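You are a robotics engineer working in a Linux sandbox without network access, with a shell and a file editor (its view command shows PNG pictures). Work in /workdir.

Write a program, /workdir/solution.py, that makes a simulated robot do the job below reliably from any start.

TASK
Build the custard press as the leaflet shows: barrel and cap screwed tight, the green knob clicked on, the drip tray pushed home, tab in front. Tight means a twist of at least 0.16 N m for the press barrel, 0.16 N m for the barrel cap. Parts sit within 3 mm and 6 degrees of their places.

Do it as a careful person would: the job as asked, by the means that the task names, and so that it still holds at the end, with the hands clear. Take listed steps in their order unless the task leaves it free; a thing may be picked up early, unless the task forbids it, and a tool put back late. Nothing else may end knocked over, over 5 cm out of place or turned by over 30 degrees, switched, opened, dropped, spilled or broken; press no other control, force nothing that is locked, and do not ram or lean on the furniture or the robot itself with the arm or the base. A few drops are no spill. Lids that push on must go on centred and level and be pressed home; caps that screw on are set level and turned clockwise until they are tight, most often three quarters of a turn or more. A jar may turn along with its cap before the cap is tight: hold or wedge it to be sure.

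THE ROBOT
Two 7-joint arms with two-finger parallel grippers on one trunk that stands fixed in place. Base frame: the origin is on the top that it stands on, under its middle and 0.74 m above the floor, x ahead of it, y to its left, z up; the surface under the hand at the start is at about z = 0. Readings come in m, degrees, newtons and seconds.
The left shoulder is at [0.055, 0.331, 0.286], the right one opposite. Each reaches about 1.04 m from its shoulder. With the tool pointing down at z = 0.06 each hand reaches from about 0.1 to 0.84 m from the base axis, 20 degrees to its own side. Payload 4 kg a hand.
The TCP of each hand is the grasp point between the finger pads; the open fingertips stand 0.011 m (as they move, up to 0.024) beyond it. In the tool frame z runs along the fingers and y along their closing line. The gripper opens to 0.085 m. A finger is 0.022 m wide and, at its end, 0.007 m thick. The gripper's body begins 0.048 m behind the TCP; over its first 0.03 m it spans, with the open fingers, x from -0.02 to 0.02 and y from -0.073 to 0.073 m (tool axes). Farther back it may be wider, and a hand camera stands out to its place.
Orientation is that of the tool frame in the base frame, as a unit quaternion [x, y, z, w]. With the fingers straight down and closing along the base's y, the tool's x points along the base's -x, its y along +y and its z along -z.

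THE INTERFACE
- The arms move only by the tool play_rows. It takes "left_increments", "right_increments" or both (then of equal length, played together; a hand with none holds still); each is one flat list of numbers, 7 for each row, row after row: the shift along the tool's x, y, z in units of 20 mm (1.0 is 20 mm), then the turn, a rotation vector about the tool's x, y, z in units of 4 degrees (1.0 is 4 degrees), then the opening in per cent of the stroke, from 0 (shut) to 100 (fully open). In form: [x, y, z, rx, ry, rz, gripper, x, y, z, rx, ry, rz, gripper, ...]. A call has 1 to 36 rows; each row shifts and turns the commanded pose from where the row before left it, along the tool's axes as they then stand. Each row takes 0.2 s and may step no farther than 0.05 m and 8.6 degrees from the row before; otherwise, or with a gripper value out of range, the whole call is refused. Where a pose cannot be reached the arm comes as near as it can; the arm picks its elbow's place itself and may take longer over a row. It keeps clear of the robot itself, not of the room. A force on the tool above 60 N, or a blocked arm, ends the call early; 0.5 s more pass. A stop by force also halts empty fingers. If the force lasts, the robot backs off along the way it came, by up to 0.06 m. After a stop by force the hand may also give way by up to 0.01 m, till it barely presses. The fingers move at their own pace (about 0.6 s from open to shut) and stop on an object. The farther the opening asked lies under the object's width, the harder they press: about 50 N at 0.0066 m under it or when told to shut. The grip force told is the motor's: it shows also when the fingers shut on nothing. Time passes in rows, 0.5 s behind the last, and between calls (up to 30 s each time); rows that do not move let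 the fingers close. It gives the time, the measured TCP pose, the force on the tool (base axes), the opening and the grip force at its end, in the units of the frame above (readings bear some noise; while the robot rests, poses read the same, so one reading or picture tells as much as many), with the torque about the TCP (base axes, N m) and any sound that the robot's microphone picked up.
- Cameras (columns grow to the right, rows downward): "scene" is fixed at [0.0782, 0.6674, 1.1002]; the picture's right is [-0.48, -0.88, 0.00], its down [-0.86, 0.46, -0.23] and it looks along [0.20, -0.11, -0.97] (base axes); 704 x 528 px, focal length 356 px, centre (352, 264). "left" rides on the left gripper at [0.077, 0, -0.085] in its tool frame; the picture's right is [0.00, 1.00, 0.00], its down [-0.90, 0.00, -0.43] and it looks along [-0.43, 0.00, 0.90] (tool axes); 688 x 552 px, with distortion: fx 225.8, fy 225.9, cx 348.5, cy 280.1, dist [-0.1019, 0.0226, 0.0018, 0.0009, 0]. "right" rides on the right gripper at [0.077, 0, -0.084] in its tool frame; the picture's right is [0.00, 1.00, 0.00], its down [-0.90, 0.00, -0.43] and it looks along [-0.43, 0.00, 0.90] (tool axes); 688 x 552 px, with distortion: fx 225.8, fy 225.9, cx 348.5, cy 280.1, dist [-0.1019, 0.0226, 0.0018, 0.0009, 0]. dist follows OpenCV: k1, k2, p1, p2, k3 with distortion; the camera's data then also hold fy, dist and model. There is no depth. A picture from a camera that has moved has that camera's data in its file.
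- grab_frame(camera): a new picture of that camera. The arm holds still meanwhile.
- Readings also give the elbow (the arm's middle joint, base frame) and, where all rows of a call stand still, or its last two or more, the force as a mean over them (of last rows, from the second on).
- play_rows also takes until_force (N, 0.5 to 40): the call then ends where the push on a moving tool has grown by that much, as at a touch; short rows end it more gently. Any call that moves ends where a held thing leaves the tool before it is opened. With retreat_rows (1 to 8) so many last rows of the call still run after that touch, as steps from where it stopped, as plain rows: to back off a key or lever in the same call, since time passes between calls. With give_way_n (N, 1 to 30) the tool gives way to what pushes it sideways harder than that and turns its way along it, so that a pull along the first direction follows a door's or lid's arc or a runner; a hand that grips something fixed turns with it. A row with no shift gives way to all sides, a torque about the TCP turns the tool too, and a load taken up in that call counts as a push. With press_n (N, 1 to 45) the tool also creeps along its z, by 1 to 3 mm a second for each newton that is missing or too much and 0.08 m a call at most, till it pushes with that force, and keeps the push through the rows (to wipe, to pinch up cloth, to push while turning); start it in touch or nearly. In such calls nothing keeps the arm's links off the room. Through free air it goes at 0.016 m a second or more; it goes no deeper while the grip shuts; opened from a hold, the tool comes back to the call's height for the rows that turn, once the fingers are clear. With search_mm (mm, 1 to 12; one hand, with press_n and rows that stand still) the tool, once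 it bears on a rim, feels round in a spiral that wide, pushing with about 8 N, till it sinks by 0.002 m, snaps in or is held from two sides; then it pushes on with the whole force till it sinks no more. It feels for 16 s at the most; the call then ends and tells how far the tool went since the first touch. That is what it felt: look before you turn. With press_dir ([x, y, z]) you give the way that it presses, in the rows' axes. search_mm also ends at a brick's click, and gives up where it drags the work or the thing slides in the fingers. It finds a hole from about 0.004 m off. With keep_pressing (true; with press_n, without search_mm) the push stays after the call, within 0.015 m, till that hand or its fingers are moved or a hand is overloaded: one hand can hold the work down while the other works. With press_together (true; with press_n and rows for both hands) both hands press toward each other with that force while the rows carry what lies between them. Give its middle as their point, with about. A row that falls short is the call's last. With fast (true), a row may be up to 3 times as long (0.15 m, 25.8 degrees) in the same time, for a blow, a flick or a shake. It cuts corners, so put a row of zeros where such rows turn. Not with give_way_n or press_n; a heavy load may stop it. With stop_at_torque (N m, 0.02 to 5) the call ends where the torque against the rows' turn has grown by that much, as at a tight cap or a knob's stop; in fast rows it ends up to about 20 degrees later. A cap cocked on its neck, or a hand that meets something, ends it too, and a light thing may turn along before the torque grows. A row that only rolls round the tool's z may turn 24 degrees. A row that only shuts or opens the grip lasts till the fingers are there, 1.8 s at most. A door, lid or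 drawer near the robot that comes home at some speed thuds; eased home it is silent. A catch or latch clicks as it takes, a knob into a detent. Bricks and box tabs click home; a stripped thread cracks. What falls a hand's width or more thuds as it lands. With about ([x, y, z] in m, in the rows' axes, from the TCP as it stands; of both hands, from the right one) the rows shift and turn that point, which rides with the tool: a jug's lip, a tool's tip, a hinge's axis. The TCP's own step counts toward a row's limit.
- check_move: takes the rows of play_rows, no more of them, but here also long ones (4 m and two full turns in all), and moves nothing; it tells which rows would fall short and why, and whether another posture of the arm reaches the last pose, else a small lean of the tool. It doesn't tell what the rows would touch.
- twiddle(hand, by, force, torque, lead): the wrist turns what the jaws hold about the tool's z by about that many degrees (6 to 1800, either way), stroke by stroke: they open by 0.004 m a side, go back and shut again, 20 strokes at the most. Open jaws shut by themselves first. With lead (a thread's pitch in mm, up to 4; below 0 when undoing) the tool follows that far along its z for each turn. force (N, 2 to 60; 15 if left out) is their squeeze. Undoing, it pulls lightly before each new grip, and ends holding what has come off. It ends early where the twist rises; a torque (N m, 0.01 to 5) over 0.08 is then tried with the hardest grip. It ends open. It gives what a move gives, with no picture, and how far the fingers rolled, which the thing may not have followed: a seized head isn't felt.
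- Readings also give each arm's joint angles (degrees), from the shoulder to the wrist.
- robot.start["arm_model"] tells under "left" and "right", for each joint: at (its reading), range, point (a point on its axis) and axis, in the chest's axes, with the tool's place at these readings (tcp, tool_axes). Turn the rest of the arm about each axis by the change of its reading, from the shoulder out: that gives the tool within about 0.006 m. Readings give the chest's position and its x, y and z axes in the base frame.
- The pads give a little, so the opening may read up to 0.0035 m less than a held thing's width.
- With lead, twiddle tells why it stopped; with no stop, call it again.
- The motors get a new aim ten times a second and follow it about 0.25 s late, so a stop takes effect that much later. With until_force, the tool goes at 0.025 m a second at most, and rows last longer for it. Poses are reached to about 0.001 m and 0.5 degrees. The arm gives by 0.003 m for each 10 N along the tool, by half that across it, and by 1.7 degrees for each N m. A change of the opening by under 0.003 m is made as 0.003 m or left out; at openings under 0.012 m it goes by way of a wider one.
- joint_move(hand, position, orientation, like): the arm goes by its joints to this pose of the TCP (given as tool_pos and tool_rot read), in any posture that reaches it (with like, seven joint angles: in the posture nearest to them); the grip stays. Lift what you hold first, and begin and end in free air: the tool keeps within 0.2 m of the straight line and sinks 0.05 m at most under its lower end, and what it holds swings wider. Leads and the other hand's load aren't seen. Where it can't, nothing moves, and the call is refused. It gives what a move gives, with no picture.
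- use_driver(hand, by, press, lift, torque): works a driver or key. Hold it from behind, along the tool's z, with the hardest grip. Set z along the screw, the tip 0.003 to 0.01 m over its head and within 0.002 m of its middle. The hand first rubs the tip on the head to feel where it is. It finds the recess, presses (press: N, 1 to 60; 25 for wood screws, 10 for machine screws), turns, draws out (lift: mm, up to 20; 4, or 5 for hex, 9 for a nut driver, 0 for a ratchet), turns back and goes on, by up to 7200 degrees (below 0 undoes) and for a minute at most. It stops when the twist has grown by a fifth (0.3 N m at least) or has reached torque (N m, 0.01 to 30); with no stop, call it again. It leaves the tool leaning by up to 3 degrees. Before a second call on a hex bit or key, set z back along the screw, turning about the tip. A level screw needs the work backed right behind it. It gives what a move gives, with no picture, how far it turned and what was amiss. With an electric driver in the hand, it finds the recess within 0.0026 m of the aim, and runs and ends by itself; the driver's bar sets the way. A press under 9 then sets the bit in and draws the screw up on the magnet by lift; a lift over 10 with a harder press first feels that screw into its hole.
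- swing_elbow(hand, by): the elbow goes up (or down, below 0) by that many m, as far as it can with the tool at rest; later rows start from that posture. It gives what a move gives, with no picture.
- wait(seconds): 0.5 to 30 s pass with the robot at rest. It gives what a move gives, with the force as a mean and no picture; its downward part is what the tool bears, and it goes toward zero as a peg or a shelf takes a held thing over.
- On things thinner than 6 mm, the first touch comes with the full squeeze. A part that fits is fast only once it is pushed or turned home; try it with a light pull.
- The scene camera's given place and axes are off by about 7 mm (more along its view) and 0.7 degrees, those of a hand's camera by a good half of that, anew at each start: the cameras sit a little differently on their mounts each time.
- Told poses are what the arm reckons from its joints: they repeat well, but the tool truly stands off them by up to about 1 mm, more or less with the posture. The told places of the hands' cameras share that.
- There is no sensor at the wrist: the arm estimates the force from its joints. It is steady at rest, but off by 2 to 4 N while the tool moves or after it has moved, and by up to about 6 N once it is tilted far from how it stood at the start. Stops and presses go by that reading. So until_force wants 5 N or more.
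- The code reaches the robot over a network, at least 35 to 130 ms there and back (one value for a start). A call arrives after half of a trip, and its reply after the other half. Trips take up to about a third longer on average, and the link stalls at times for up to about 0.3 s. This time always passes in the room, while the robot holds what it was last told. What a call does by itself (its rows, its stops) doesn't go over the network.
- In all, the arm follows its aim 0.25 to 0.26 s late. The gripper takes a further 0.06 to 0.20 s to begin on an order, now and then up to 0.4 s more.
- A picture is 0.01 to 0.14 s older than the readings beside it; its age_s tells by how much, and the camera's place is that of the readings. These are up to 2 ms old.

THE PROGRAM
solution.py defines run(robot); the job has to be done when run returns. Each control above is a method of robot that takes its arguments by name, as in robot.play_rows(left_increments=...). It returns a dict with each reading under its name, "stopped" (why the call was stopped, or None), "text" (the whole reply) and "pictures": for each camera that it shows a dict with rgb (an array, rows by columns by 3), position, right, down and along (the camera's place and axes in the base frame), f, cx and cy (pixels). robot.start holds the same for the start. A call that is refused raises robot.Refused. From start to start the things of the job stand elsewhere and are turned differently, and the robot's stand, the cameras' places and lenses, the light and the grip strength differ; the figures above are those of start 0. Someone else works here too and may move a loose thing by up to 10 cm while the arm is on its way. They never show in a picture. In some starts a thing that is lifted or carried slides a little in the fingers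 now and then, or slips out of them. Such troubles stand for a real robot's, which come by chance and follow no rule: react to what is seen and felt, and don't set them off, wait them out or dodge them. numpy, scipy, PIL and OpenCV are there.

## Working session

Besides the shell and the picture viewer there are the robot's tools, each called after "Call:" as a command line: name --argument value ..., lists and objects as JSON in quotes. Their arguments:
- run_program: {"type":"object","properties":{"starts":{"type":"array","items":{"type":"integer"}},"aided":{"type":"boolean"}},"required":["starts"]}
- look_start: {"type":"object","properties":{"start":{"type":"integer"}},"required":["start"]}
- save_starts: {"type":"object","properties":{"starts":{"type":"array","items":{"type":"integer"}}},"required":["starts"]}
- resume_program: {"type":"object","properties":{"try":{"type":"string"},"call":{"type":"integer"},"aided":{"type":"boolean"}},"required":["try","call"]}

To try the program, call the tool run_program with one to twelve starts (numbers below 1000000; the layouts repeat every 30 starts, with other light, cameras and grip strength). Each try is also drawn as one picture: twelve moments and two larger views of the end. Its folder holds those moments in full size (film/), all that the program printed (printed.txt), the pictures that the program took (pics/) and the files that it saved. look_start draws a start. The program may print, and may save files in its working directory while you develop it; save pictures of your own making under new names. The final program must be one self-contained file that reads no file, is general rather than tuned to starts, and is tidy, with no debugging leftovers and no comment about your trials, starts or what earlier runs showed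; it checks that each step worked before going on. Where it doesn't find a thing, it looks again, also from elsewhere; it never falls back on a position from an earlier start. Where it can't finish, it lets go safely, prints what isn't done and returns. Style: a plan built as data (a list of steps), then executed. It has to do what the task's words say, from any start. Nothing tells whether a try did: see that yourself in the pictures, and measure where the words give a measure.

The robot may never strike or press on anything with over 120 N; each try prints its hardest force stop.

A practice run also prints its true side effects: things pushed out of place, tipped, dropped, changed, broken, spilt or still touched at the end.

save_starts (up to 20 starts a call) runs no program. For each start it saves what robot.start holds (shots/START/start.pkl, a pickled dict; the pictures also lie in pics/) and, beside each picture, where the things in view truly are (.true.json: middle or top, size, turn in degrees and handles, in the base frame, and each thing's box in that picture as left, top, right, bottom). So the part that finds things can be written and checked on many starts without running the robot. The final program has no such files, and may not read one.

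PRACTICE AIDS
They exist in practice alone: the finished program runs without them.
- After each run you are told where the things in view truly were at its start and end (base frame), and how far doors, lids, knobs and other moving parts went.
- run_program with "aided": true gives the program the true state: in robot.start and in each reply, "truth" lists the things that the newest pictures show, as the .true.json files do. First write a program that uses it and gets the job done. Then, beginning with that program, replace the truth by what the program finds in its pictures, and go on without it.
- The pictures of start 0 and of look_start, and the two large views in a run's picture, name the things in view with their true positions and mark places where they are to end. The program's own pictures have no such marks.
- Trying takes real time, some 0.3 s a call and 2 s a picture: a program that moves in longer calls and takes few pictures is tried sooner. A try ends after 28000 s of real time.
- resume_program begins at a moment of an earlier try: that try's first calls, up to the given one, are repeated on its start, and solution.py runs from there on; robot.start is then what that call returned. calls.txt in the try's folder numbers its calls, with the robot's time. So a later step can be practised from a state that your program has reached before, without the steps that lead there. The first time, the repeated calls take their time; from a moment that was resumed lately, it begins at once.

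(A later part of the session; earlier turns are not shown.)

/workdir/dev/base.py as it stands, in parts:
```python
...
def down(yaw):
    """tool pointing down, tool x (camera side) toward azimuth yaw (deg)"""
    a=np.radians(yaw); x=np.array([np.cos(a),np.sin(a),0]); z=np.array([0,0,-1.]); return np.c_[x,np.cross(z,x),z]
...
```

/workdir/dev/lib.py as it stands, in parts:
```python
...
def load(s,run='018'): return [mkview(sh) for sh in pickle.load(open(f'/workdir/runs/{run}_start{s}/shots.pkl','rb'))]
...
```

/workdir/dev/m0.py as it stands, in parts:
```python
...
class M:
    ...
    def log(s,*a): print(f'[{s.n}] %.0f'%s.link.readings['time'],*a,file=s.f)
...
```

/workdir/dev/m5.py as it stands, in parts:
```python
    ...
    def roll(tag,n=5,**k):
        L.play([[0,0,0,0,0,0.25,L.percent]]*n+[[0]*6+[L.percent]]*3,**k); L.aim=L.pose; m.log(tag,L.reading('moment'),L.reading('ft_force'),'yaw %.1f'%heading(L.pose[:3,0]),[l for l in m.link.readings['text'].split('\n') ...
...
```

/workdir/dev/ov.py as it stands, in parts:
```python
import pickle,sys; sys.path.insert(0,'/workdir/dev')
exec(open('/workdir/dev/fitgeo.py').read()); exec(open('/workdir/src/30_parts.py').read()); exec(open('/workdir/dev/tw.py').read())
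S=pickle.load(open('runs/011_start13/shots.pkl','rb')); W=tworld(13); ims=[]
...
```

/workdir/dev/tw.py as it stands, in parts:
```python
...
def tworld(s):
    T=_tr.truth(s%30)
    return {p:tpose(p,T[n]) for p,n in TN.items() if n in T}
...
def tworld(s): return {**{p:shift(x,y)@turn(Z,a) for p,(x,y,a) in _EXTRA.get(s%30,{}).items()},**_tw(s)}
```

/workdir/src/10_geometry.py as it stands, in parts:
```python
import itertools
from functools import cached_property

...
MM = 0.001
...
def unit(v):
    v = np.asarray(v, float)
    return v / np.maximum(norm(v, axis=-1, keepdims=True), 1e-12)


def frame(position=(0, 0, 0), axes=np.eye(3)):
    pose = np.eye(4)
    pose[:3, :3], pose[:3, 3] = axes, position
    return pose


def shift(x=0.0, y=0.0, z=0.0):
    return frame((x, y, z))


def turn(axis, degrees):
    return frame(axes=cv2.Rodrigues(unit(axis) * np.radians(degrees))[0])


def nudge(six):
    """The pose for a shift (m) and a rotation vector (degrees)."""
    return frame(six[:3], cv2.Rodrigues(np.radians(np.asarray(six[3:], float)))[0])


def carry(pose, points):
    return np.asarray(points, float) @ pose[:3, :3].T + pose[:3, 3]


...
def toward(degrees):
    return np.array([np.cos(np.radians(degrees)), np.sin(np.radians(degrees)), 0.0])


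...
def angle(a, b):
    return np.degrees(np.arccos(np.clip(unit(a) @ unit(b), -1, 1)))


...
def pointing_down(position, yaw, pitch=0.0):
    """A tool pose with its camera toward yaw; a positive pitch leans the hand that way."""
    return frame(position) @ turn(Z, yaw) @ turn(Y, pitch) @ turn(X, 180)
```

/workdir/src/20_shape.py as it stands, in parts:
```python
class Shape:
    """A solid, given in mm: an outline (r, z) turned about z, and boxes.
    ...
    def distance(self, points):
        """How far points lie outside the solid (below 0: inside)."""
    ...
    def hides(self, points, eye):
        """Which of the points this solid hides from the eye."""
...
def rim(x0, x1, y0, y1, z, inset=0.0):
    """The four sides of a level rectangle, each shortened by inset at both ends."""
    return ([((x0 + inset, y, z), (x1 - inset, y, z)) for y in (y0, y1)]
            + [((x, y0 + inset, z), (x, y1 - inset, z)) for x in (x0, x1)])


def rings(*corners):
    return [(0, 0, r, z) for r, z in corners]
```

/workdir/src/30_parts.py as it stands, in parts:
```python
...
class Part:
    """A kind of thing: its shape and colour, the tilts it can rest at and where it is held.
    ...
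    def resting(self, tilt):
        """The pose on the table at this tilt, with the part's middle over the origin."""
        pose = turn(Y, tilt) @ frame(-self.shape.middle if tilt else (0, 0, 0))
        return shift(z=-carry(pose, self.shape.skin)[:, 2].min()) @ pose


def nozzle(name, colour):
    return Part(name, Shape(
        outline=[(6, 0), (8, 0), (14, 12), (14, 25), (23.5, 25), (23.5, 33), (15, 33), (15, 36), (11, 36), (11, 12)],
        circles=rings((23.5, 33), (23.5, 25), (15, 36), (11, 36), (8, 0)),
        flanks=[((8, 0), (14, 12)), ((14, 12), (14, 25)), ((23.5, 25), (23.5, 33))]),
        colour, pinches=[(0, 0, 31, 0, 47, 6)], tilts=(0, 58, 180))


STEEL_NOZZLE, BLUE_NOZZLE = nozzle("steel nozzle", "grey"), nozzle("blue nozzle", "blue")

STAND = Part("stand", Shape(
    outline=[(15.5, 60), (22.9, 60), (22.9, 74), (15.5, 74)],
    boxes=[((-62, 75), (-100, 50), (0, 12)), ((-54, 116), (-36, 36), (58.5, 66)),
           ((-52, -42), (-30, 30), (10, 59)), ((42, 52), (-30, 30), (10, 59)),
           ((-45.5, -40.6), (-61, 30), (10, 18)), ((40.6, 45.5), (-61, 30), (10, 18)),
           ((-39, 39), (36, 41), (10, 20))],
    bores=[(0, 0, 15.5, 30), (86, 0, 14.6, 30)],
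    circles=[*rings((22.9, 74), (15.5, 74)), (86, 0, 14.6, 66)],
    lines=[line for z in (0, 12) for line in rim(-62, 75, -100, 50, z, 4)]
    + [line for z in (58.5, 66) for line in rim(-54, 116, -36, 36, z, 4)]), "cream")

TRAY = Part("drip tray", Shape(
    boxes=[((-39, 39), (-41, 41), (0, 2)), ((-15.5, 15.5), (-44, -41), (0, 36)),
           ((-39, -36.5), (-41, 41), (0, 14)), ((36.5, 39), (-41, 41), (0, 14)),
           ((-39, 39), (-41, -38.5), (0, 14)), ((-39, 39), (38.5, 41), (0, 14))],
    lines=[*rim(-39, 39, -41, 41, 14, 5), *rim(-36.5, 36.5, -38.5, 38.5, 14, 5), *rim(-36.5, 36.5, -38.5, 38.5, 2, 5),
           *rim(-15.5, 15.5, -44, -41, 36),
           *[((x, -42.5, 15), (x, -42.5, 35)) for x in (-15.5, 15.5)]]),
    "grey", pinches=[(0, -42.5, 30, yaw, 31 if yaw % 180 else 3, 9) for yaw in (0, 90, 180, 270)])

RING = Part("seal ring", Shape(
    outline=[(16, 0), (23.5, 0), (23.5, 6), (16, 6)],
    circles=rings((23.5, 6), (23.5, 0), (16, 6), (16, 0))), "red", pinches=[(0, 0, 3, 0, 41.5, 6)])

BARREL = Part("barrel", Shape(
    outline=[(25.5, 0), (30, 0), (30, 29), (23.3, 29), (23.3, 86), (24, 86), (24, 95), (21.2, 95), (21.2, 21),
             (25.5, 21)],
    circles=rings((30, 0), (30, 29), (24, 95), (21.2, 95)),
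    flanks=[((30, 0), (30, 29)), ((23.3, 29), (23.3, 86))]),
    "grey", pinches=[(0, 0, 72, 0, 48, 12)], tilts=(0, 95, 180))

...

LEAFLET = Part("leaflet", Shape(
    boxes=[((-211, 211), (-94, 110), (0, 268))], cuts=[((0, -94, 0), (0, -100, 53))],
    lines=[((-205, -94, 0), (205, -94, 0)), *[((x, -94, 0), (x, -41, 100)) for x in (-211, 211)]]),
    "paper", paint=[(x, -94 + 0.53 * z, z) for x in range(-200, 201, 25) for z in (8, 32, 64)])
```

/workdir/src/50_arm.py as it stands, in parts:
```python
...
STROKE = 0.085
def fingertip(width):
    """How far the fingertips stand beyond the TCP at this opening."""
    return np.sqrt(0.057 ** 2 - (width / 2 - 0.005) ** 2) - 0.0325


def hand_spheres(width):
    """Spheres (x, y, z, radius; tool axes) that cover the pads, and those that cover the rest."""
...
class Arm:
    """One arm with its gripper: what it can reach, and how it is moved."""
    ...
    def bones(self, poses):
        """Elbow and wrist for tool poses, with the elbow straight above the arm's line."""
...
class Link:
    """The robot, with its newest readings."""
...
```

```bash
cd /workdir
python - <<'E'
p='/workdir/src/30_parts.py'; s=open(p).read()
i=s.index('def nozzle'); j=s.index('LEAFLET =')
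s=s[:i]+'''def nozzle(name, colour):
    return Part(name, Shape(
        outline=[(6, 0), (8, 0), (14, 12), (14, 25), (23.5, 25), (23.5, 33), (15, 33), (15, 36), (11, 36), (11, 12)],
        circles=rings((23.5, 33), (23.5, 25), (15, 36), (11, 36), (8, 0)),
        flanks=[((8, 0), (14, 12)), ((14, 12), (14, 25)), ((23.5, 25), (23.5, 33))]),
        colour, pinches=[(0, 0, 31, 0, 47, 6)], tilts=(0, 58, 180))


STEEL_NOZZLE, BLUE_NOZZLE = nozzle("steel nozzle", "grey"), nozzle("blue nozzle", "blue")

STAND = Part("stand", Shape(
    outline=[(15.5, 60), (22.9, 60), (22.9, 74), (15.5, 74)],
    boxes=[((-61.8, 74.8), (-99.7, 49.7), (0, 11.5)), ((-54, 116), (-36, 36), (58.5, 66)),
           ((-52, -42), (-30, 30), (10, 59)), ((42, 52), (-30, 30), (10, 59)),
           ((-45.5, -40.6), (-61, 30), (10, 18)), ((40.6, 45.5), (-61, 30), (10, 18)),
           ((-39, 39), (36, 41), (10, 20))],
    bores=[(0, 0, 15.5, 30), (86, 0, 14.6, 30)],
    circles=[*rings((22.9, 74), (15.5, 74)), (86, 0, 14.6, 66)],
    lines=[*rim(-61.8, 74.8, -99.7, 49.7, (0, 11.5), 4), *rim(-54, 116, -36, 36, (58.5, 66), 4)]), "cream")

TRAY = Part("drip tray", Shape(
    boxes=[((-38.8, 38.8), (-40.8, 40.8), (0, 2.6)), ((-15.5, 15.5), (-43.8, -41), (0, 36)),
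           ((-38.8, -36.5), (-40.8, 40.8), (0, 14)), ((36.5, 38.8), (-40.8, 40.8), (0, 14)),
           ((-38.8, 38.8), (-40.8, -38.5), (0, 14)), ((-38.8, 38.8), (38.5, 40.8), (0, 14))],
    lines=[*rim(-38.8, 38.8, -40.8, 40.8, [14], 5), *rim(-36.5, 36.5, -38.5, 38.5, (2.6, 14), 5),
           *rim(-15.5, 15.5, -43.8, -41, [36]), *[((x, -42.5, 15), (x, -42.5, 35)) for x in (-15.5, 15.5)]]),
    "grey", pinches=[(0, -42.5, 30, yaw, 31 if yaw % 180 else 3, 9) for yaw in (90, 0, 270, 180)])

RING = Part("seal ring", Shape(
    outline=[(16, 0), (23.4, 0), (23.4, 6), (16, 6)],
    circles=rings((23.4, 6), (23.4, 0), (16, 6), (16, 0))), "red", pinches=[(0, 0, 3, 0, 41.5, 6)])

BARREL = Part("barrel", Shape(
    outline=[(25.5, 0), (29.8, 0), (29.8, 28), (23.4, 28), (23.4, 86), (24, 86), (24, 95), (21.2, 95), (21.2, 21),
             (25.5, 21)],
    circles=rings((29.8, 0), (25.5, 0), (29.8, 28), (24, 95), (21.2, 95)),
    flanks=[((29.8, 0), (29.8, 28)), ((23.4, 28), (23.4, 86))]),
    "grey", pinches=[(0, 0, 72, 0, 48, 12), (0, 0, 16, 0, 60, 8)], tilts=(0, 95, 180))

PISTON = Part("piston", Shape(
    outline=[(0, 0), (20.3, 0), (20.3, 13.2), (5, 13.2), (5, 124), (0, 124)],
    circles=rings((20.3, 0), (20.3, 13.2), (5, 124)), flanks=[((20.3, 0), (20.3, 13.2)), ((5, 15), (5, 124))]),
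    "grey", pinches=[(0, 0, 108, 0, 10, 12), (0, 0, 55, 0, 10, 8)], tilts=(0, 98),
    paint=[*(r * toward(a) + 9 * Z for r in (11, 19) for a in range(0, 360, 30)), *(z * Z for z in (40, 80, 122))])

CAP = Part("barrel cap", Shape(
    outline=[(25.5, 0), (29.3, 0), (29.3, 17.8), (6.1, 17.8), (6.1, 13), (25.5, 13)],
    circles=rings((29.3, 0), (25.5, 0), (29.3, 17.8), (6.1, 17.8), (6.1, 13)), flanks=[((29.3, 0), (29.3, 17.8))]),
    "black", pinches=[(0, 0, 14, 0, 59, 9)], tilts=(0, 90, 180))

COLLAR = Part("collar", Shape(
    outline=[(5.6, 0), (11.8, 0), (11.8, 20), (5.6, 20)],
    circles=rings((11.8, 0), (11.8, 20), (5.6, 20), (5.6, 0)), flanks=[((11.8, 0), (11.8, 20))]),
    "orange", pinches=[(0, 0, 14, 0, 24, 8)], tilts=(0, 90))

KNOB = Part("knob", Shape(
    outline=[(5.2, 0), (11.6, 0), (11.6, 15), (21, 18.5), (21, 28), (16, 32), (0, 32), (0, 14), (5.2, 14)],
    circles=rings((11.6, 0), (5.2, 0), (21, 18.5), (21, 28)), flanks=[((11.6, 0), (11.6, 15)), ((21, 18.5), (21, 28))]),
    "green", pinches=[(0, 0, 25, 0, 42, 7)], tilts=(0, 64, 180))

HOLDER = Part("ring holder", Shape(
    outline=[(0, 30), (19.5, 30), (19.5, 43), (14, 43), (14, 46), (0, 46)],
    boxes=[((-100, 100), (-30, 30), (0, 35.2))],
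    circles=[(x, 0, 15.6, 35.2) for x in (-68, 68)], lines=rim(-100, 100, -30, 30, [35.2], 3)), "wood")

'''+s[j:]+'''
ARM_BASE = Shape(outline=[(0, 0), (47, 0), (47, 280), (0, 280)])
POLE = Shape(outline=[(0, 0), (45, 0), (45, 800), (0, 800)])
POLE_FOOT = Shape(outline=[(0, 0), (62, 0), (62, 30), (45, 110), (0, 110)])
WALL = Shape(boxes=[((-900, 900), (130, 400), (0, 900))])
'''
open(p,'w').write(s)
p='/workdir/src/20_shape.py'; s=open(p).read()
i=s.index('def rim'); j=s.index('def rings')
s=s[:i]+'''def rim(x0, x1, y0, y1, heights, inset=0.0):
    """The four sides of a level rectangle at these heights, each shortened by inset at both ends."""
    return ([((x0 + inset, y, z), (x1 - inset, y, z)) for y in (y0, y1) for z in heights]
            + [((x, y0 + inset, z), (x, y1 - inset, z)) for x in (x0, x1) for z in heights])


'''+s[j:]
open(p,'w').write(s)
p='/workdir/src/10_geometry.py'; s=open(p).read()
s=s.replace('import itertools\n','import copy\nimport itertools\nimport re\nfrom collections import namedtuple\n')
open(p,'w').write(s)
E
cat > src/40_vision.py <<'E'
# ----------------------------------------------------------------------------
# Seeing. Solids are pairs of a shape and its pose.
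# ----------------------------------------------------------------------------

# Ranges of log(red / green), log(blue / green) and log(brightness), each less the table's.
COLOURS = {
    "table": ((-0.06, 0.045), (-0.08, 0.04), (-1.3, 0.5)),
    "cream": ((0.12, 0.24), (-0.2, 0.05), (-0.7, 1)),
    "paper": ((0.12, 0.2), (0.02, 0.1), (-0.3, 1)),
    "grey": ((0.04, 0.2), (0.03, 0.2), (-0.7, 1)),
    "black": ((-0.05, 0.3), (0.0, 0.3), (-4, -0.3)),
    "wood": ((0.25, 0.5), (-0.45, -0.12), (-1.3, 0.4)),
    "red": ((0.6, 4), (-0.36, 0.15), (-2, 1)),
    "orange": ((0.45, 1.6), (-3, -0.3), (-1.5, 1)),
    "green": ((-3, -0.2), (-3, -0.15), (-2, 1)),
    "blue": ((-3, -0.05), (0.3, 3), (-2, 1)),
}
SEEN = 1
BIT = {name: 2 << i for i, name in enumerate(COLOURS)}
BALL = unit([p for p in itertools.product((-1, 0, 1), repeat=3) if any(p)])

# How far a fit may shift (m) and turn (degrees) a thing, along and about three axes.
RESTING = (0.02, 0.02, 0, 0, 0, 10)
ANYHOW = (0.004, 0.004, 0.004, 6, 6, 6)
IN_HAND = (0.003, 0.001, 0.003, 0.5, 4, 1)
MOUNT_PLAY = (0.004, 0.004, 0.006, 0.5, 0.5, 0.5)

Sighting = namedtuple("Sighting", "quality pose mount")


def table_colour(rgb):
    """The median of the pale green pixels, or None if there are few."""
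    pixels = rgb[::4, ::4].reshape(-1, 3) + 4.0
    red, blue = (np.log(pixels[:, i] / pixels[:, 1]) for i in (0, 2))
    green = (red + blue < -0.13) & (red > -0.35) & (red < -0.03) & (blue > -0.35) & (pixels[:, 1] > 70)
    return np.median(pixels[green], 0) if green.mean() > 0.04 else None


class View:
    """One picture of the hand camera: where things fall in it, its colours and its edges."""

    def __init__(self, picture, tool, width, table, mount):
        axes = Rotation.from_matrix(np.transpose([picture[key] for key in ("right", "down", "along")]))
        self.told, self.tool, self.width = frame(picture["position"], axes.as_matrix()), tool, width
        self.focal, self.centre = np.array([picture["f"], picture["fy"]]), np.array([picture["cx"], picture["cy"]])
        self.rgb, self.distortion, self.table = picture["rgb"], picture["dist"], table
        self.gain = 150 / table[1]
        self.correct(mount)

    def correct(self, mount):
        """Take the camera to sit off its told place by this much."""
        self.pose = self.told @ mount
        self.labels = self.colours() * self.uncovered()

    @property
    def eye(self):
        return self.pose[:3, 3]

    def project(self, points):
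        x, y, z = np.moveaxis(carry(inv(self.pose), points), -1, 0)
        x, y = (np.clip(c / np.maximum(z, 1e-4), -4, 4) for c in (x, y))
        k1, k2, p1, p2, k3 = self.distortion
        r2 = x * x + y * y
        scale = 1 + r2 * (k1 + r2 * (k2 + r2 * k3)) + 2 * (p1 * y + p2 * x)
        return np.stack([x * scale + p2 * r2, y * scale + p1 * r2], -1) * self.focal + self.centre

    def shows(self, points):
        """The colour bits at these points; 0 outside the picture and behind the hand."""
        return sample(self.labels, self.project(points))

    def colours(self):
        logs = np.log((cv2.GaussianBlur(np.float32(self.rgb), (0, 0), 0.7) + 4) / np.float32(self.table))
        features = np.dstack([logs[..., 0] - logs[..., 1], logs[..., 2] - logs[..., 1], logs.mean(2)])
        labels, cross = np.full(features.shape[:2], SEEN, np.uint16), cv2.getStructuringElement(cv2.MORPH_CROSS, (3, 3))
        for name, ranges in COLOURS.items():
            grow = cv2.erode if name == "table" else cv2.dilate
            labels[grow(cv2.inRange(features, *np.transpose(ranges)), cross) > 0] |= BIT[name]
        return labels

    def uncovered(self):
        mask = np.zeros(self.rgb.shape[:2], np.uint8)
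        mask[4:-4, 4:-4] = 1
        for x, y, z, radius in np.vstack(hand_spheres(self.width)):
            if x < 0.03 and z > -0.09:
                self.blank(mask, carry(self.tool, [x, y, z] + BALL * (radius * (1.3 if z < -0.03 else 1) + 1.5 * MM)))
        return mask

    def blank(self, layer, points):
        """Clear the layer within the outline of these points."""
        pixels = self.project(points[carry(inv(self.pose), points)[:, 2] > 0.005])
        if len(pixels):
            cv2.fillConvexPoly(layer, cv2.convexHull(np.round(pixels).astype(np.int32)), 0)

    @cached_property
    def grain(self):
        """For each pixel, how clearly an edge runs near it, and the doubled angle of its normal."""
        red, green, blue = cv2.split(cv2.GaussianBlur(self.rgb * np.float32(self.gain), (0, 0), 0.8))
        tensor = 0
        for layer in ((red + green + blue) / 3, 1.5 * (red - green), 1.5 * (blue - green)):
            gx, gy = (cv2.Sobel(layer, cv2.CV_32F, *order, scale=1 / 8) for order in ((1, 0), (0, 1)))
            tensor = tensor + np.dstack([gx * gx - gy * gy, 2 * gx * gy, gx * gx + gy * gy])
        tensor = cv2.GaussianBlur(tensor, (0, 0), 0.8)
        return np.float16(tensor[..., :2] / (tensor[..., 2:] + 25))

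    def open_to(self, points, solids):
        """Which of the points are in the picture and not hidden."""
        keep = self.shows(points) > 0
        for shape, pose in solids:
            keep[keep] = ~shape.hides(carry(inv(pose), points[keep]), carry(inv(pose), self.eye))
        return keep

    def marks(self, shape, pose, solids=(), spacing=3.0):
        """The shape's visible edge points, their pixels and the edges' normals in the picture."""
        eye = carry(inv(pose), self.eye)
        points, tangents = shape.marks(eye, max(spacing * norm(eye - shape.middle) / self.focal[0], shape.radius / 30))
        keep = self.open_to(carry(pose, points), [(shape, pose), *solids])
        points, ahead = carry(pose, points[keep]), carry(pose, points[keep] + 0.1 * MM * tangents[keep])
        pixels = self.project(points)
        return points, pixels, unit(self.project(ahead) - pixels)[:, ::-1] * [1, -1]

    def edges(self, pixels, normals, reach):
        """How far along each normal the likeliest edge lies (pixels), and how clear it is (0 to 1)."""
        steps = np.arange(-reach - 1, reach + 1.01, 0.25)
        places, along = pixels[:, None] + steps[:, None] * normals[:, None], normals[:, None, ::-1] * [1, -1]
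        image = np.float32(self.rgb)
        left, middle, right = (cv2.remap(image, np.float32(places + k * along), None, cv2.INTER_CUBIC)
                               for k in (-1, 0, 1))
        profile = (left + middle + right) / 3
        slope = self.gain * norm(profile[:, 4:] - profile[:, :-4], axis=-1)
        before, here, after = slope[:, :-2], slope[:, 1:-1], slope[:, 2:]
        merit = np.where((here > before) & (here >= after), here * np.exp(-(steps[3:-3] / reach) ** 2), 0)
        peak = np.arange(len(pixels)), merit.argmax(1)
        fine = 0.125 * (before - after)[peak] / np.minimum((before + after - 2 * here)[peak], -1e-6)
        across = self.gain * norm((left - right)[:, 3:-3][peak], axis=-1) / 2
        clear = np.clip((here[peak] - 1.5 * across - 3) / 10, 0, 1) * (merit[peak] > 0)
        return steps[3:-3][peak[1]] + np.clip(fine, -0.25, 0.25), clear


def sample(layer, pixels):
    cols, rows = (np.clip(pixels[..., i] + 0.5, 0, layer.shape[1 - i] - 1).astype(int) for i in (0, 1))
    return layer[rows, cols]


def levers(points, pulls, pivot):
    """How pixel offsets with these gradients grow with a shift and a turn in the pivot's axes."""
    return np.c_[pulls @ pivot[:3, :3], np.radians(np.cross(points - pivot[:3, 3], pulls) @ pivot[:3, :3])]


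def crowded(pixels, normals):
    """Which edge points have another edge running close beside them."""
    apart = pixels[None] - pixels[:, None]
    across = np.abs((apart * normals[:, None]).sum(-1))
    return ((across > 0.7) & (norm(apart, axis=-1) < 3.2) & (np.abs(normals @ normals.T) > 0.93)).any(1)


def fit(part, pose, views, solids=(), play=RESTING, axes=np.eye(3), reaches=(4, 3, 2, 1.5, 1.5), mount_play=0):
    """Move the part within its play till its edges lie on those of the pictures.

    With mount_play the camera's place on the hand is fitted too.
    """
    spread, state = np.r_[play, np.broadcast_to(mount_play, 6)], np.zeros(12)
    pivot, start = frame(carry(pose, part.shape.middle), axes), pose
    cameras, views = [view.pose for view in views], [copy.copy(view) for view in views]
    for reach in reaches:
        table = [np.zeros((0, 15))]
        for view in views:
            points, pixels, normals = view.marks(part.shape, pose, solids)
            if len(points):
                pulls = np.transpose([((view.project(points + 0.1 * MM * axis) - pixels) * normals).sum(1)
                                      for axis in (X, Y, Z)]) / (0.1 * MM)
                slopes = np.c_[levers(points, pulls, pivot), -levers(points, pulls, view.pose)] * spread
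                table.append(np.c_[slopes, *view.edges(pixels, normals, reach), 1 - 0.8 * crowded(pixels, normals)])
        table, step = np.vstack(table), np.zeros(12)
        slopes, (offsets, clear, alone) = table[:, :12], table[:, 12:].T
        for _ in range(6):
            weighted = slopes.T * clear * alone / (1 + ((offsets - slopes @ step) / (0.3 * reach)) ** 2) ** 2
            step = np.linalg.solve(weighted @ slopes + np.eye(12), weighted @ offsets - state)
        state = state + step
        pose = pivot @ nudge((state * spread)[:6]) @ inv(pivot) @ start
        for view, camera in zip(views, cameras):
            view.pose = camera @ nudge((state * spread)[6:])
    found = (clear * alone) @ np.exp(-(offsets - slopes @ step) ** 2) / (alone.sum() + 8)
    return Sighting(found * painted(part, pose, views, solids) ** 0.5, pose, inv(views[0].told) @ views[0].pose)


def painted(part, pose, views, solids):
    """The share of the part, as far as it is in sight, that has its colour."""
    points = carry(pose, part.paint)
    labels = np.concatenate([view.shows(points[view.open_to(points, solids)]) for view in views])
    return (labels & BIT[part.colour] > 0).sum() / (len(labels) + 1)


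def slide(part, poses, views, solids=()):
    """Of these poses and small level shifts of them, the one whose edges agree best with the pictures."""
    span = max(9, 80 * part.shape.radius)
    shifts = np.array(list(itertools.product(np.arange(-span, span + 1, 1.5) * MM, repeat=2)))
    best, best_pose = -np.inf, None
    for pose in poses:
        total = np.zeros(len(shifts))
        for view in views:
            points, pixels, normals = view.marks(part.shape, pose, solids, spacing=5)
            moves = np.array([view.project(points + MM * axis) - pixels for axis in (X, Y)]) / MM
            doubled = np.c_[normals[:, 0] ** 2 - normals[:, 1] ** 2, 2 * normals[:, 0] * normals[:, 1]]
            total += np.tensordot(np.float64(sample(view.grain, pixels + np.tensordot(shifts, moves, 1))), doubled, 2)
        if total.max() > best:
            best, best_pose = total.max(), shift(*shifts[total.argmax()]) @ pose
    return best_pose


def collides(part, pose, solids):
    points = carry(pose, part.paint)
    return any((shape.distance(carry(inv(place), points)) < -2 * MM).mean() > 0.15 for shape, place in solids)


def supported(part, pose, solids):
    """Whether the table or one of the solids is right under the part."""
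    points = carry(pose, part.shape.skin)
    lowest = points[points[:, 2] < points[:, 2].min() + 2 * MM]
    return lowest[0, 2] < 0.005 or any(shape.distance(carry(inv(place), lowest)).min() < 0.004 for shape, place in solids)


def fringe(part, pose):
    """Points on the table a little outside the part's footprint."""
    points = carry(pose, part.shape.skin)
    ways = np.array([toward(a) for a in range(5, 360, 20)])
    corners = (points[(points @ ways.T).argmax(0)] + 0.012 * ways) * [1, 1, 0]
    return np.vstack([corners, (corners + np.roll(corners, 1, 0)) / 2])


class Field:
    """A grid over a stretch of the table, with what some views show at its cells, level by level."""

    CELL, LEVEL, MARGIN = 0.004, 0.008, 60

    def __init__(self, views, low, high):
        self.views = views
        xs, ys = (np.arange(a, b, self.CELL) for a, b in zip(low, high))
        self.ground = np.stack(np.meshgrid(xs, ys, [0.0], indexing="ij"), -1)[:, :, 0]
        self.labels, self.shares = {}, {}

    def at(self, level):
        if level not in self.labels:
            self.labels[level] = np.array([view.shows(self.ground + level * self.LEVEL * Z) for view in self.views])
        return self.labels[level]

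    @cached_property
    def table(self):
        """The cells within the outline of the table."""
        green = np.uint8((self.at(0) & BIT["table"]).any(0))
        mask, cells = np.zeros_like(green), cv2.findNonZero(cv2.morphologyEx(green, cv2.MORPH_OPEN, np.ones((7, 7))))
        return (mask if cells is None else cv2.fillConvexPoly(mask, cv2.convexHull(cells), 1)) > 0

    def share(self, colour, level):
        """How well the views agree on this colour; for the table, one view that shows it is enough."""
        if (colour, level) not in self.shares:
            hits = (self.at(level) & BIT[colour] > 0).sum(0)
            share = hits > 0 if colour == "table" else (hits / ((self.at(level) > 0).sum(0) + 0.2)) ** 2
            self.shares[colour, level] = np.pad(np.uint8(255 * share), self.MARGIN)
        return self.shares[colour, level]

    def match(self, colour, points):
        """For each cell, how well the points have this colour if their origin stands there."""
        total = np.zeros(self.ground.shape[:2], np.uint16)
        for i, j, level in np.round(points / [self.CELL, self.CELL, self.LEVEL]).astype(int):
            i, j = (min(max(k + self.MARGIN, 0), 2 * self.MARGIN) for k in (i, j))
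            total += self.share(colour, level)[i:i + total.shape[0], j:j + total.shape[1]]
        return total / np.float32(255 * len(points))

    def guesses(self, part, rest, solids):
        """For each likely place of a part that rests like this, the poses that suit its colour there."""
        steps = 1 if part.round and abs(rest[2, 2]) > 0.99 else int(min(90, part.shape.radius * 800))
        poses = [turn(Z, yaw) @ rest for yaw in np.linspace(0, 360, steps, False)]
        scores = np.array([self.match(part.colour, carry(pose, part.paint))
                           * (0.1 + self.match("table", fringe(part, pose)) ** 2) for pose in poses], np.float16)
        peaks = np.float32(scores.max(0) * np.where(self.table | (part is LEAFLET), 1, 0.2))
        size = int(0.6 * part.shape.radius / self.CELL) * 2 + 1
        tops = (peaks == cv2.dilate(peaks, np.ones((size, size)))) & (peaks > 0.015)
        for spot in self.ground[tops][np.argsort(-peaks[tops])][:30]:
            near = norm(self.ground - spot, axis=-1) < 0.3 * part.shape.radius
            cells, local = self.ground[near], scores[:, near]
            places = [frame(cells[row.argmax()]) @ pose for pose, row in zip(poses, local)
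                      if row.max() >= 0.7 * local.max()]
            if supported(part, places[0], solids) and (places := [p for p in places if not collides(part, p, solids)]):
                yield places

    def best_views(self, part, pose, solids, count=3):
        """The views that show most of the part, and largest."""
        points = carry(pose, part.paint)
        merits = [view.open_to(points, solids).mean() ** 2 / norm(view.eye - points.mean(0)) for view in self.views]
        return [self.views[i] for i in np.argsort(merits)[::-1][:count] if merits[i] > 0.3 * max(merits)]

    def search(self, part, rest, solids, count=4, **options):
        """Sightings of a part that rests like this."""
        return [fit(part, slide(part, poses, views), views, solids, **options)
                for poses in itertools.islice(self.guesses(part, rest, solids), count)
                if (views := self.best_views(part, poses[0], solids))]


class Clutter:
    """Whatever stands on the table beside the known solids, and all that lies beyond its edge."""

    TOPS = np.array([12, 24, 36, 50, 66, 85, 110, 140, 180, 230, 290]) * MM
    MARGIN = 0.008

    def __init__(self, field, solids):
        self.corner, layers = field.ground[0, 0, :2], []
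        for view in field.views:
            known = np.ones(view.labels.shape, np.uint8)
            for shape, pose in solids:
                view.blank(known, carry(pose, shape.skin))
            layers.append(view.labels * (cv2.erode(known, np.ones((7, 7))) | (view.labels & BIT["table"] > 0)))
        standing, distances = field.table.copy(), []
        for bottom in np.r_[0.002, self.TOPS[:-1]]:
            points = field.ground[standing] + bottom * Z
            labels = np.array([sample(layer, view.project(points)) for view, layer in zip(field.views, layers)])
            standing[standing] = ~(labels & BIT["table"]).any(0) & ((labels > 0).sum(0) >= 2)
            standing = cv2.morphologyEx(np.uint8(standing), cv2.MORPH_OPEN, np.ones((3, 3))) > 0
            taken = standing | ~field.table & (bottom < 0.03)
            distances.append(np.minimum(cv2.distanceTransform(np.uint8(~taken), cv2.DIST_L2, 5), 100) * field.CELL)
        self.distances = np.dstack(distances)

    def depth(self, centres, radii):
        """How deep each set of spheres comes into the clutter's margin."""
        i, j = (np.clip((centres[..., k] - self.corner[k]) / Field.CELL + 0.5, 0, self.distances.shape[k] - 1).astype(int)
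                for k in (0, 1))
        gaps = np.hypot(self.distances[i, j], np.maximum(centres[..., 2:] - self.TOPS, 0)).min(-1)
        return np.maximum(radii + self.MARGIN - gaps, 0).max(-1)
E
cat > src/60_planner.py <<'E'
# ----------------------------------------------------------------------------
# Choosing grips and ways. A load is a held part with its pose in the tool's frame.
# ----------------------------------------------------------------------------

HOVER = 0.06
EYE = np.array([0.077, 0, -0.085])

Grip = namedtuple("Grip", "cost pose width opening")
Transfer = namedtuple("Transfer", "cost grip pick target")
Goal = namedtuple("Goal", "poses approach steepest")


def grips(part):
    """The ways to hold a part, the best first, each with the tool's pose in the part's frame."""
    found = []
    for rank, (x, y, z, yaw, width, reach) in enumerate(part.pinches):
        for pitch, share in itertools.product((0, *range(-155, 160, 10)), (1, 0.35)):
            pose = pointing_down(np.array([x, y, z]) * MM, yaw, pitch) @ shift(z=share * reach * MM - fingertip(width * MM))
            body = hand_spheres(width * MM)[1]
            if (part.shape.distance(carry(pose, body[:, :3])) - body[:, 3]).min() > 2 * MM:
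                cost = abs(pitch) / 25 + (pitch != 0) + 4 * (share < 1) + 1.5 * (rank % 2)
                found.append(Grip(cost, pose, width * MM, min(STROKE, (width + 16) * MM)))
    return sorted(found, key=lambda grip: grip.cost)


def spun(part, poses):
    """The poses that are as good as these: a round part may be turned about its axis."""
    return np.array([pose @ turn(Z, spin) for pose in poses for spin in range(0, 360 if part.round else 1, 10)])


def on_table(poses):
    return Goal(poses, shift(z=HOVER), 180)


class Planner:
    """Rates tool poses by reach and by room, among the things whose poses are known."""

    def __init__(self, arm, poses):
        self.arm, self.poses = arm, poses
        self.clutter, self.failed = None, []

    def solids(self, *skip):
        return [(part.shape, pose) for part, pose in self.poses.items() if part not in skip]

    def room(self, centres, radii, skip=()):
        """The least gap of each set of spheres to the things, up to 0.04 m."""
        solids = self.solids(*skip) + [(POLE, shift(x=-0.05)), (POLE_FOOT, np.eye(4))]
        if LEAFLET in self.poses:
            solids.append((WALL, self.poses[LEAFLET]))
        radii, gaps = np.broadcast_to(radii, centres.shape[:-1]), np.full(centres.shape[:-1], 0.04)
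        for shape, pose in solids:
            near = norm(centres - carry(pose, shape.middle), axis=-1) < shape.radius + radii + 0.04
            if near.any():
                gaps[near] = np.minimum(gaps[near], shape.distance(carry(inv(pose), centres[near])) - radii[near])
        return gaps.min(-1)

    def gaps(self, tools, opening, skip=(), load=None):
        """For tool poses: the gaps to the things and to the table, and how deep they go into clutter."""
        spheres = np.vstack(hand_spheres(opening))
        if load:
            skin = carry(load[1], load[0].shape.skin)
            skin = skin[::len(skin) // 80 + 1]
            spheres = np.vstack([spheres, np.c_[skin, np.full(len(skin), 2 * MM)]])
        centres = np.einsum("nij,kj->nki", tools[:, :3, :3], spheres[:, :3]) + tools[:, None, :3, 3]
        elbow, wrist = self.arm.bones(tools)
        centres = np.concatenate([centres, np.linspace(wrist, elbow, 6, axis=1)[:, 1:4]], 1)
        radii = np.r_[spheres[:, 3], [0.055] * 3]
        depth = self.clutter.depth(centres, radii) if self.clutter else np.zeros(len(tools))
        return self.room(centres, radii, skip), (centres[..., 2] - radii).min(1), depth

    def rate(self, tools, opening, part=None, approach=shift(z=HOVER)):
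        """The cost of working at each tool pose, with the way back along the tool and along the approach."""
        stages = [tools @ shift(z=-back) for back in (0, 0.015, 0.035, HOVER)]
        stages += [frame(share * approach[:3, 3]) @ tools for share in (0.3, 0.65, 1)]
        strain = np.max([self.arm.strain(stages[i]) for i in (0, 3, 6)], axis=0)
        cost = np.full(len(tools), np.inf)
        good = (strain < 1) & (tools[:, 2, 2] < 0.1)
        if good.any():
            gap, height, depth = (values.reshape(len(stages), -1) for values in
                                  self.gaps(np.vstack([stage[good] for stage in stages]), opening, (part,)))
            gap, lean = gap.min(0), 1 + tools[good, 2, 2]
            cost[good] = np.where((gap > 0.5 * MM) & (height.min(0) > 0.5 * MM), 0, np.inf)
            cost[good] += 2 * strain[good] ** 2 + 3 * np.maximum(1 - gap / 0.015, 0) ** 2 + 250 * depth.max(0) + lean
        for pose in self.failed:
            cost += 3 * np.exp(-(norm(tools[:, :3, 3] - pose[:3, 3], axis=1) / 0.02) ** 2
                               - 3 * (1 - np.abs(tools[:, :3, 1] @ pose[:3, 1])))
        return cost

    def placing(self, part, hold, width, goal):
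        """For a part held like this: the cost of the best of the goal's poses, and that pose."""
        targets = spun(part, goal.poses)
        costs = self.rate(targets @ hold, width + 0.008, part, goal.approach)
        return costs.min(), targets[costs.argmin()]

    def transfer(self, part, start, goal):
        """The best way to bring the part from this pose to the goal in one grip, or None."""
        best = Transfer(np.inf, None, None, None)
        for grip in grips(part):
            if grip.cost < best.cost and angle(grip.pose[:3, 2], -Z) < goal.steepest + 1:
                picks = spun(part, [start]) @ grip.pose
                costs = grip.cost + self.rate(picks, grip.opening, part)
                if costs.min() < best.cost:
                    cost, target = self.placing(part, grip.pose, grip.width, goal)
                    if cost + costs.min() < best.cost:
                        best = Transfer(cost + costs.min(), grip, picks[costs.argmin()], target)
        return best if best.grip else None

    def free_spots(self, part, near, count=6):
        """Places on the table with room to set the part down, apart from each other, the best first."""
        spots = np.array([self.arm.shoulder * [1, 1, 0] + radius * toward(bearing)
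                          for radius in np.arange(0.25, 0.6, 0.03) for bearing in range(-70, 100, 5)])
        centres, radius = spots[:, None] + 0.01 * Z, 0.06
        room = self.room(centres, radius, (part,)) - self.clutter.depth(centres, radius + 0.03)
        costs = -room + 0.06 * norm(spots - near, axis=1) + 0.15 * np.abs(norm(spots - self.arm.shoulder, axis=1) - 0.48)
        costs[room < min(part.shape.radius, 0.055) + 0.012 - radius] = np.inf
        while count and np.isfinite(costs.min()):
            spot, count = spots[costs.argmin()], count - 1
            costs[norm(spots - spot, axis=1) < 0.07] = np.inf
            yield spot

    def stopover(self, part, goal):
        """A transfer to a free spot, from where the part gets to the goal or can at least be stood upright."""
        start = self.poses[part]
        for tilt in part.tilts[:2]:
            options = []
            for spot in self.free_spots(part, start[:3, 3]):
                onward = on_table([frame(spot)]) if tilt else goal
                yaws = range(0, 360, 30) if tilt or not part.round else [0]
                for pose in (frame(spot) @ turn(Z, yaw) @ part.resting(tilt) for yaw in yaws):
                    if (second := self.transfer(part, pose, onward)) and (
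                            first := self.transfer(part, start, on_table([pose]))):
                        options.append(first._replace(cost=first.cost + second.cost))
                if len(options) > 2:
                    break
            if options:
                return min(options, key=lambda option: option.cost)
        return None

    def route(self, start, goal, opening, load=None, lowest=0.0):
        """A way from start to goal: up, round the arm's base as low as there is room, and down."""
        best, way = np.inf, None
        from_ends = np.minimum(np.arange(25), np.arange(25)[::-1])
        for level in np.arange(min(max(lowest, min(start[2, 3], goal[2, 3])), 0.43), 0.44, 0.02):
            swing = np.array(self.arm.swing(*(shift(z=max(0, level - pose[2, 3])) @ pose for pose in (start, goal)), 25))
            gap, height, depth = self.gaps(swing, opening, load[:1] if load else (), load)
            wanted = np.minimum(0.02, min(gap[0], gap[-1]) + 0.004 * from_ends)
            lack = max((wanted - MM - gap).max(), (0.01 - height).max(), depth[2:-2].max(),
                       (self.arm.strain(swing).max() - 1.05) / 50)
            if lack < best:
                best, way = lack, [*swing[::2], goal]
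            if lack <= 0:
                break
        return way

    def viewpoints(self, point, distance, opening, load=None, skip=()):
        """Tool poses from which the camera has the point in clear sight at about that distance, and their costs."""
        tools = np.array([pointing_down(point, yaw, pitch) @ frame(-EYE - (distance + more) * unit(slant))
                          for slant in ((-0.25, 0, 1), (-0.15, 0.4, 1), (-0.15, -0.4, 1)) for more in (0, 0.08)
                          for pitch in (0, -20, 20) for yaw in range(0, 360, 20)])
        strain = np.maximum(self.arm.strain(tools), self.arm.strain(shift(z=0.03) @ tools))
        tools, strain = tools[strain < 0.9], strain[strain < 0.9]
        gap, height, depth = self.gaps(tools, opening, load[:1] if load else (), load)
        eyes = tools[:, :3, :3] @ EYE + tools[:, :3, 3]
        hidden = sum(shape.hides(carry(inv(pose), eyes), carry(inv(pose), point))
                     for shape, pose in self.solids(*skip) + [(ARM_BASE, frame(self.arm.shoulder * [1, 1, 0]))])
        costs = (strain ** 2 + 3 * (1 + tools[:, 2, 2]) + 8 * norm(eyes - point, axis=1) + 3 * hidden
                 + 30 * np.maximum(0.135 - height, 0))
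        good = (gap > 0.02) & (height > 0.03) & (depth <= 0)
        return tools[good], costs[good], eyes[good]
E
cat > dev/p1.py <<'E'
exec(open('/workdir/dev/lib.py').read())
SEAT={TRAY:(shift(0,-.025,.012),None,45),STEEL_NOZZLE:(shift(z=.052),.06,65),BLUE_NOZZLE:(shift(.086,0,.044),.06,65),RING:(shift(z=.0857),.05,35),BARREL:(shift(z=.0735),.05,25),PISTON:(shift(z=.088),.1,25),CAP:(shift(z=.158),.08,25),COLLAR:(shift(z=.170),.07,25),KNOB:(shift(z=.2),.05,25)}
class R: start=_tr.start(3)
L=Arm(Link(R),'left')
class NoC:
    def depth(s,c,r): return np.zeros(c.shape[:-2])
for s in range(int(sys.argv[1]),30,2):
    t=time.time(); W=tworld(s); P=Planner(L,W); P.clutter=NoC(); out=[]
    for part,(seat,up,steep) in SEAT.items():
        if part not in W: out.append('?'); continue
        T=W[STAND]@seat; g=Goal([T],shift(z=up) if up else frame(W[STAND][:3,:3]@[0,-.055,.03]),steep); w=P.transfer(part,W[part],g); tag=''
        if not w: w=P.stopover(part,g); tag='*'
        if not w or tag or w.cost>4: out.append('%s%s %.1f/%d'%(tag,part.name[:8],w.cost,angle(w.grip.pose[:3,2],-Z)+.5) if w else part.name[:6].upper()+' NONE')
        W[part]=T
    print(s,' | '.join(out),'%.0fs'%(time.time()-t))
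E
python dev/p1.py 0 > v/1.txt & python dev/p1.py 1 > v/2.txt; wait; sort -n v/1.txt v/2.txt
```

```text
0 *barrel 5.2/45 | collar 7.4/15 3s
1 drip tra 10.6/25 | seal rin 4.1/0 2s
2  1s
3 drip tra 4.7/15 1s
4 *drip tra 2.4/25 4s
5 drip tra 5.7/15 | blue noz 4.9/25 2s
6 *drip tra 2.5/25 | blue noz 4.9/25 | seal rin 4.1/0 4s
7 *drip tra 6.0/35 | seal rin 5.4/15 | *collar 5.7/35 6s
8 *drip tra 6.3/45 | collar 7.4/15 4s
9 drip tra 9.5/25 | blue noz 4.9/25 1s
10 *drip tra 4.0/35 4s
11 drip tra 9.1/25 | seal rin 6.4/25 1s
12 collar 9.6/25 1s
13 blue noz 4.0/15 1s
14 *drip tra 2.5/25 | steel no 4.8/45 | blue noz 4.8/15 | seal rin 4.5/0 | *barrel 10.7/125 17s
15 collar 8.4/25 1s
16 *barrel 5.3/55 3s
17 drip tra 4.4/15 1s
18 drip tra 9.8/25 | steel no 6.4/35 | collar 8.0/15 1s
19 seal rin 6.7/25 1s
20 drip tra 12.3/35 | blue noz 8.7/35 | collar 7.4/15 1s
21 blue noz 8.8/35 | collar 8.6/25 1s
22  1s
23 *barrel 5.2/65 | collar 10.0/25 3s
24  1s
25 drip tra 4.4/0 | *barrel 8.7/85 3s
26 drip tra 9.1/25 1s
27 drip tra 10.6/25 | steel no 4.3/25 1s
28 drip tra 4.0/15 | collar 7.8/15 1s
29 drip tra 15.0/35 | seal rin 5.4/15 1s
```

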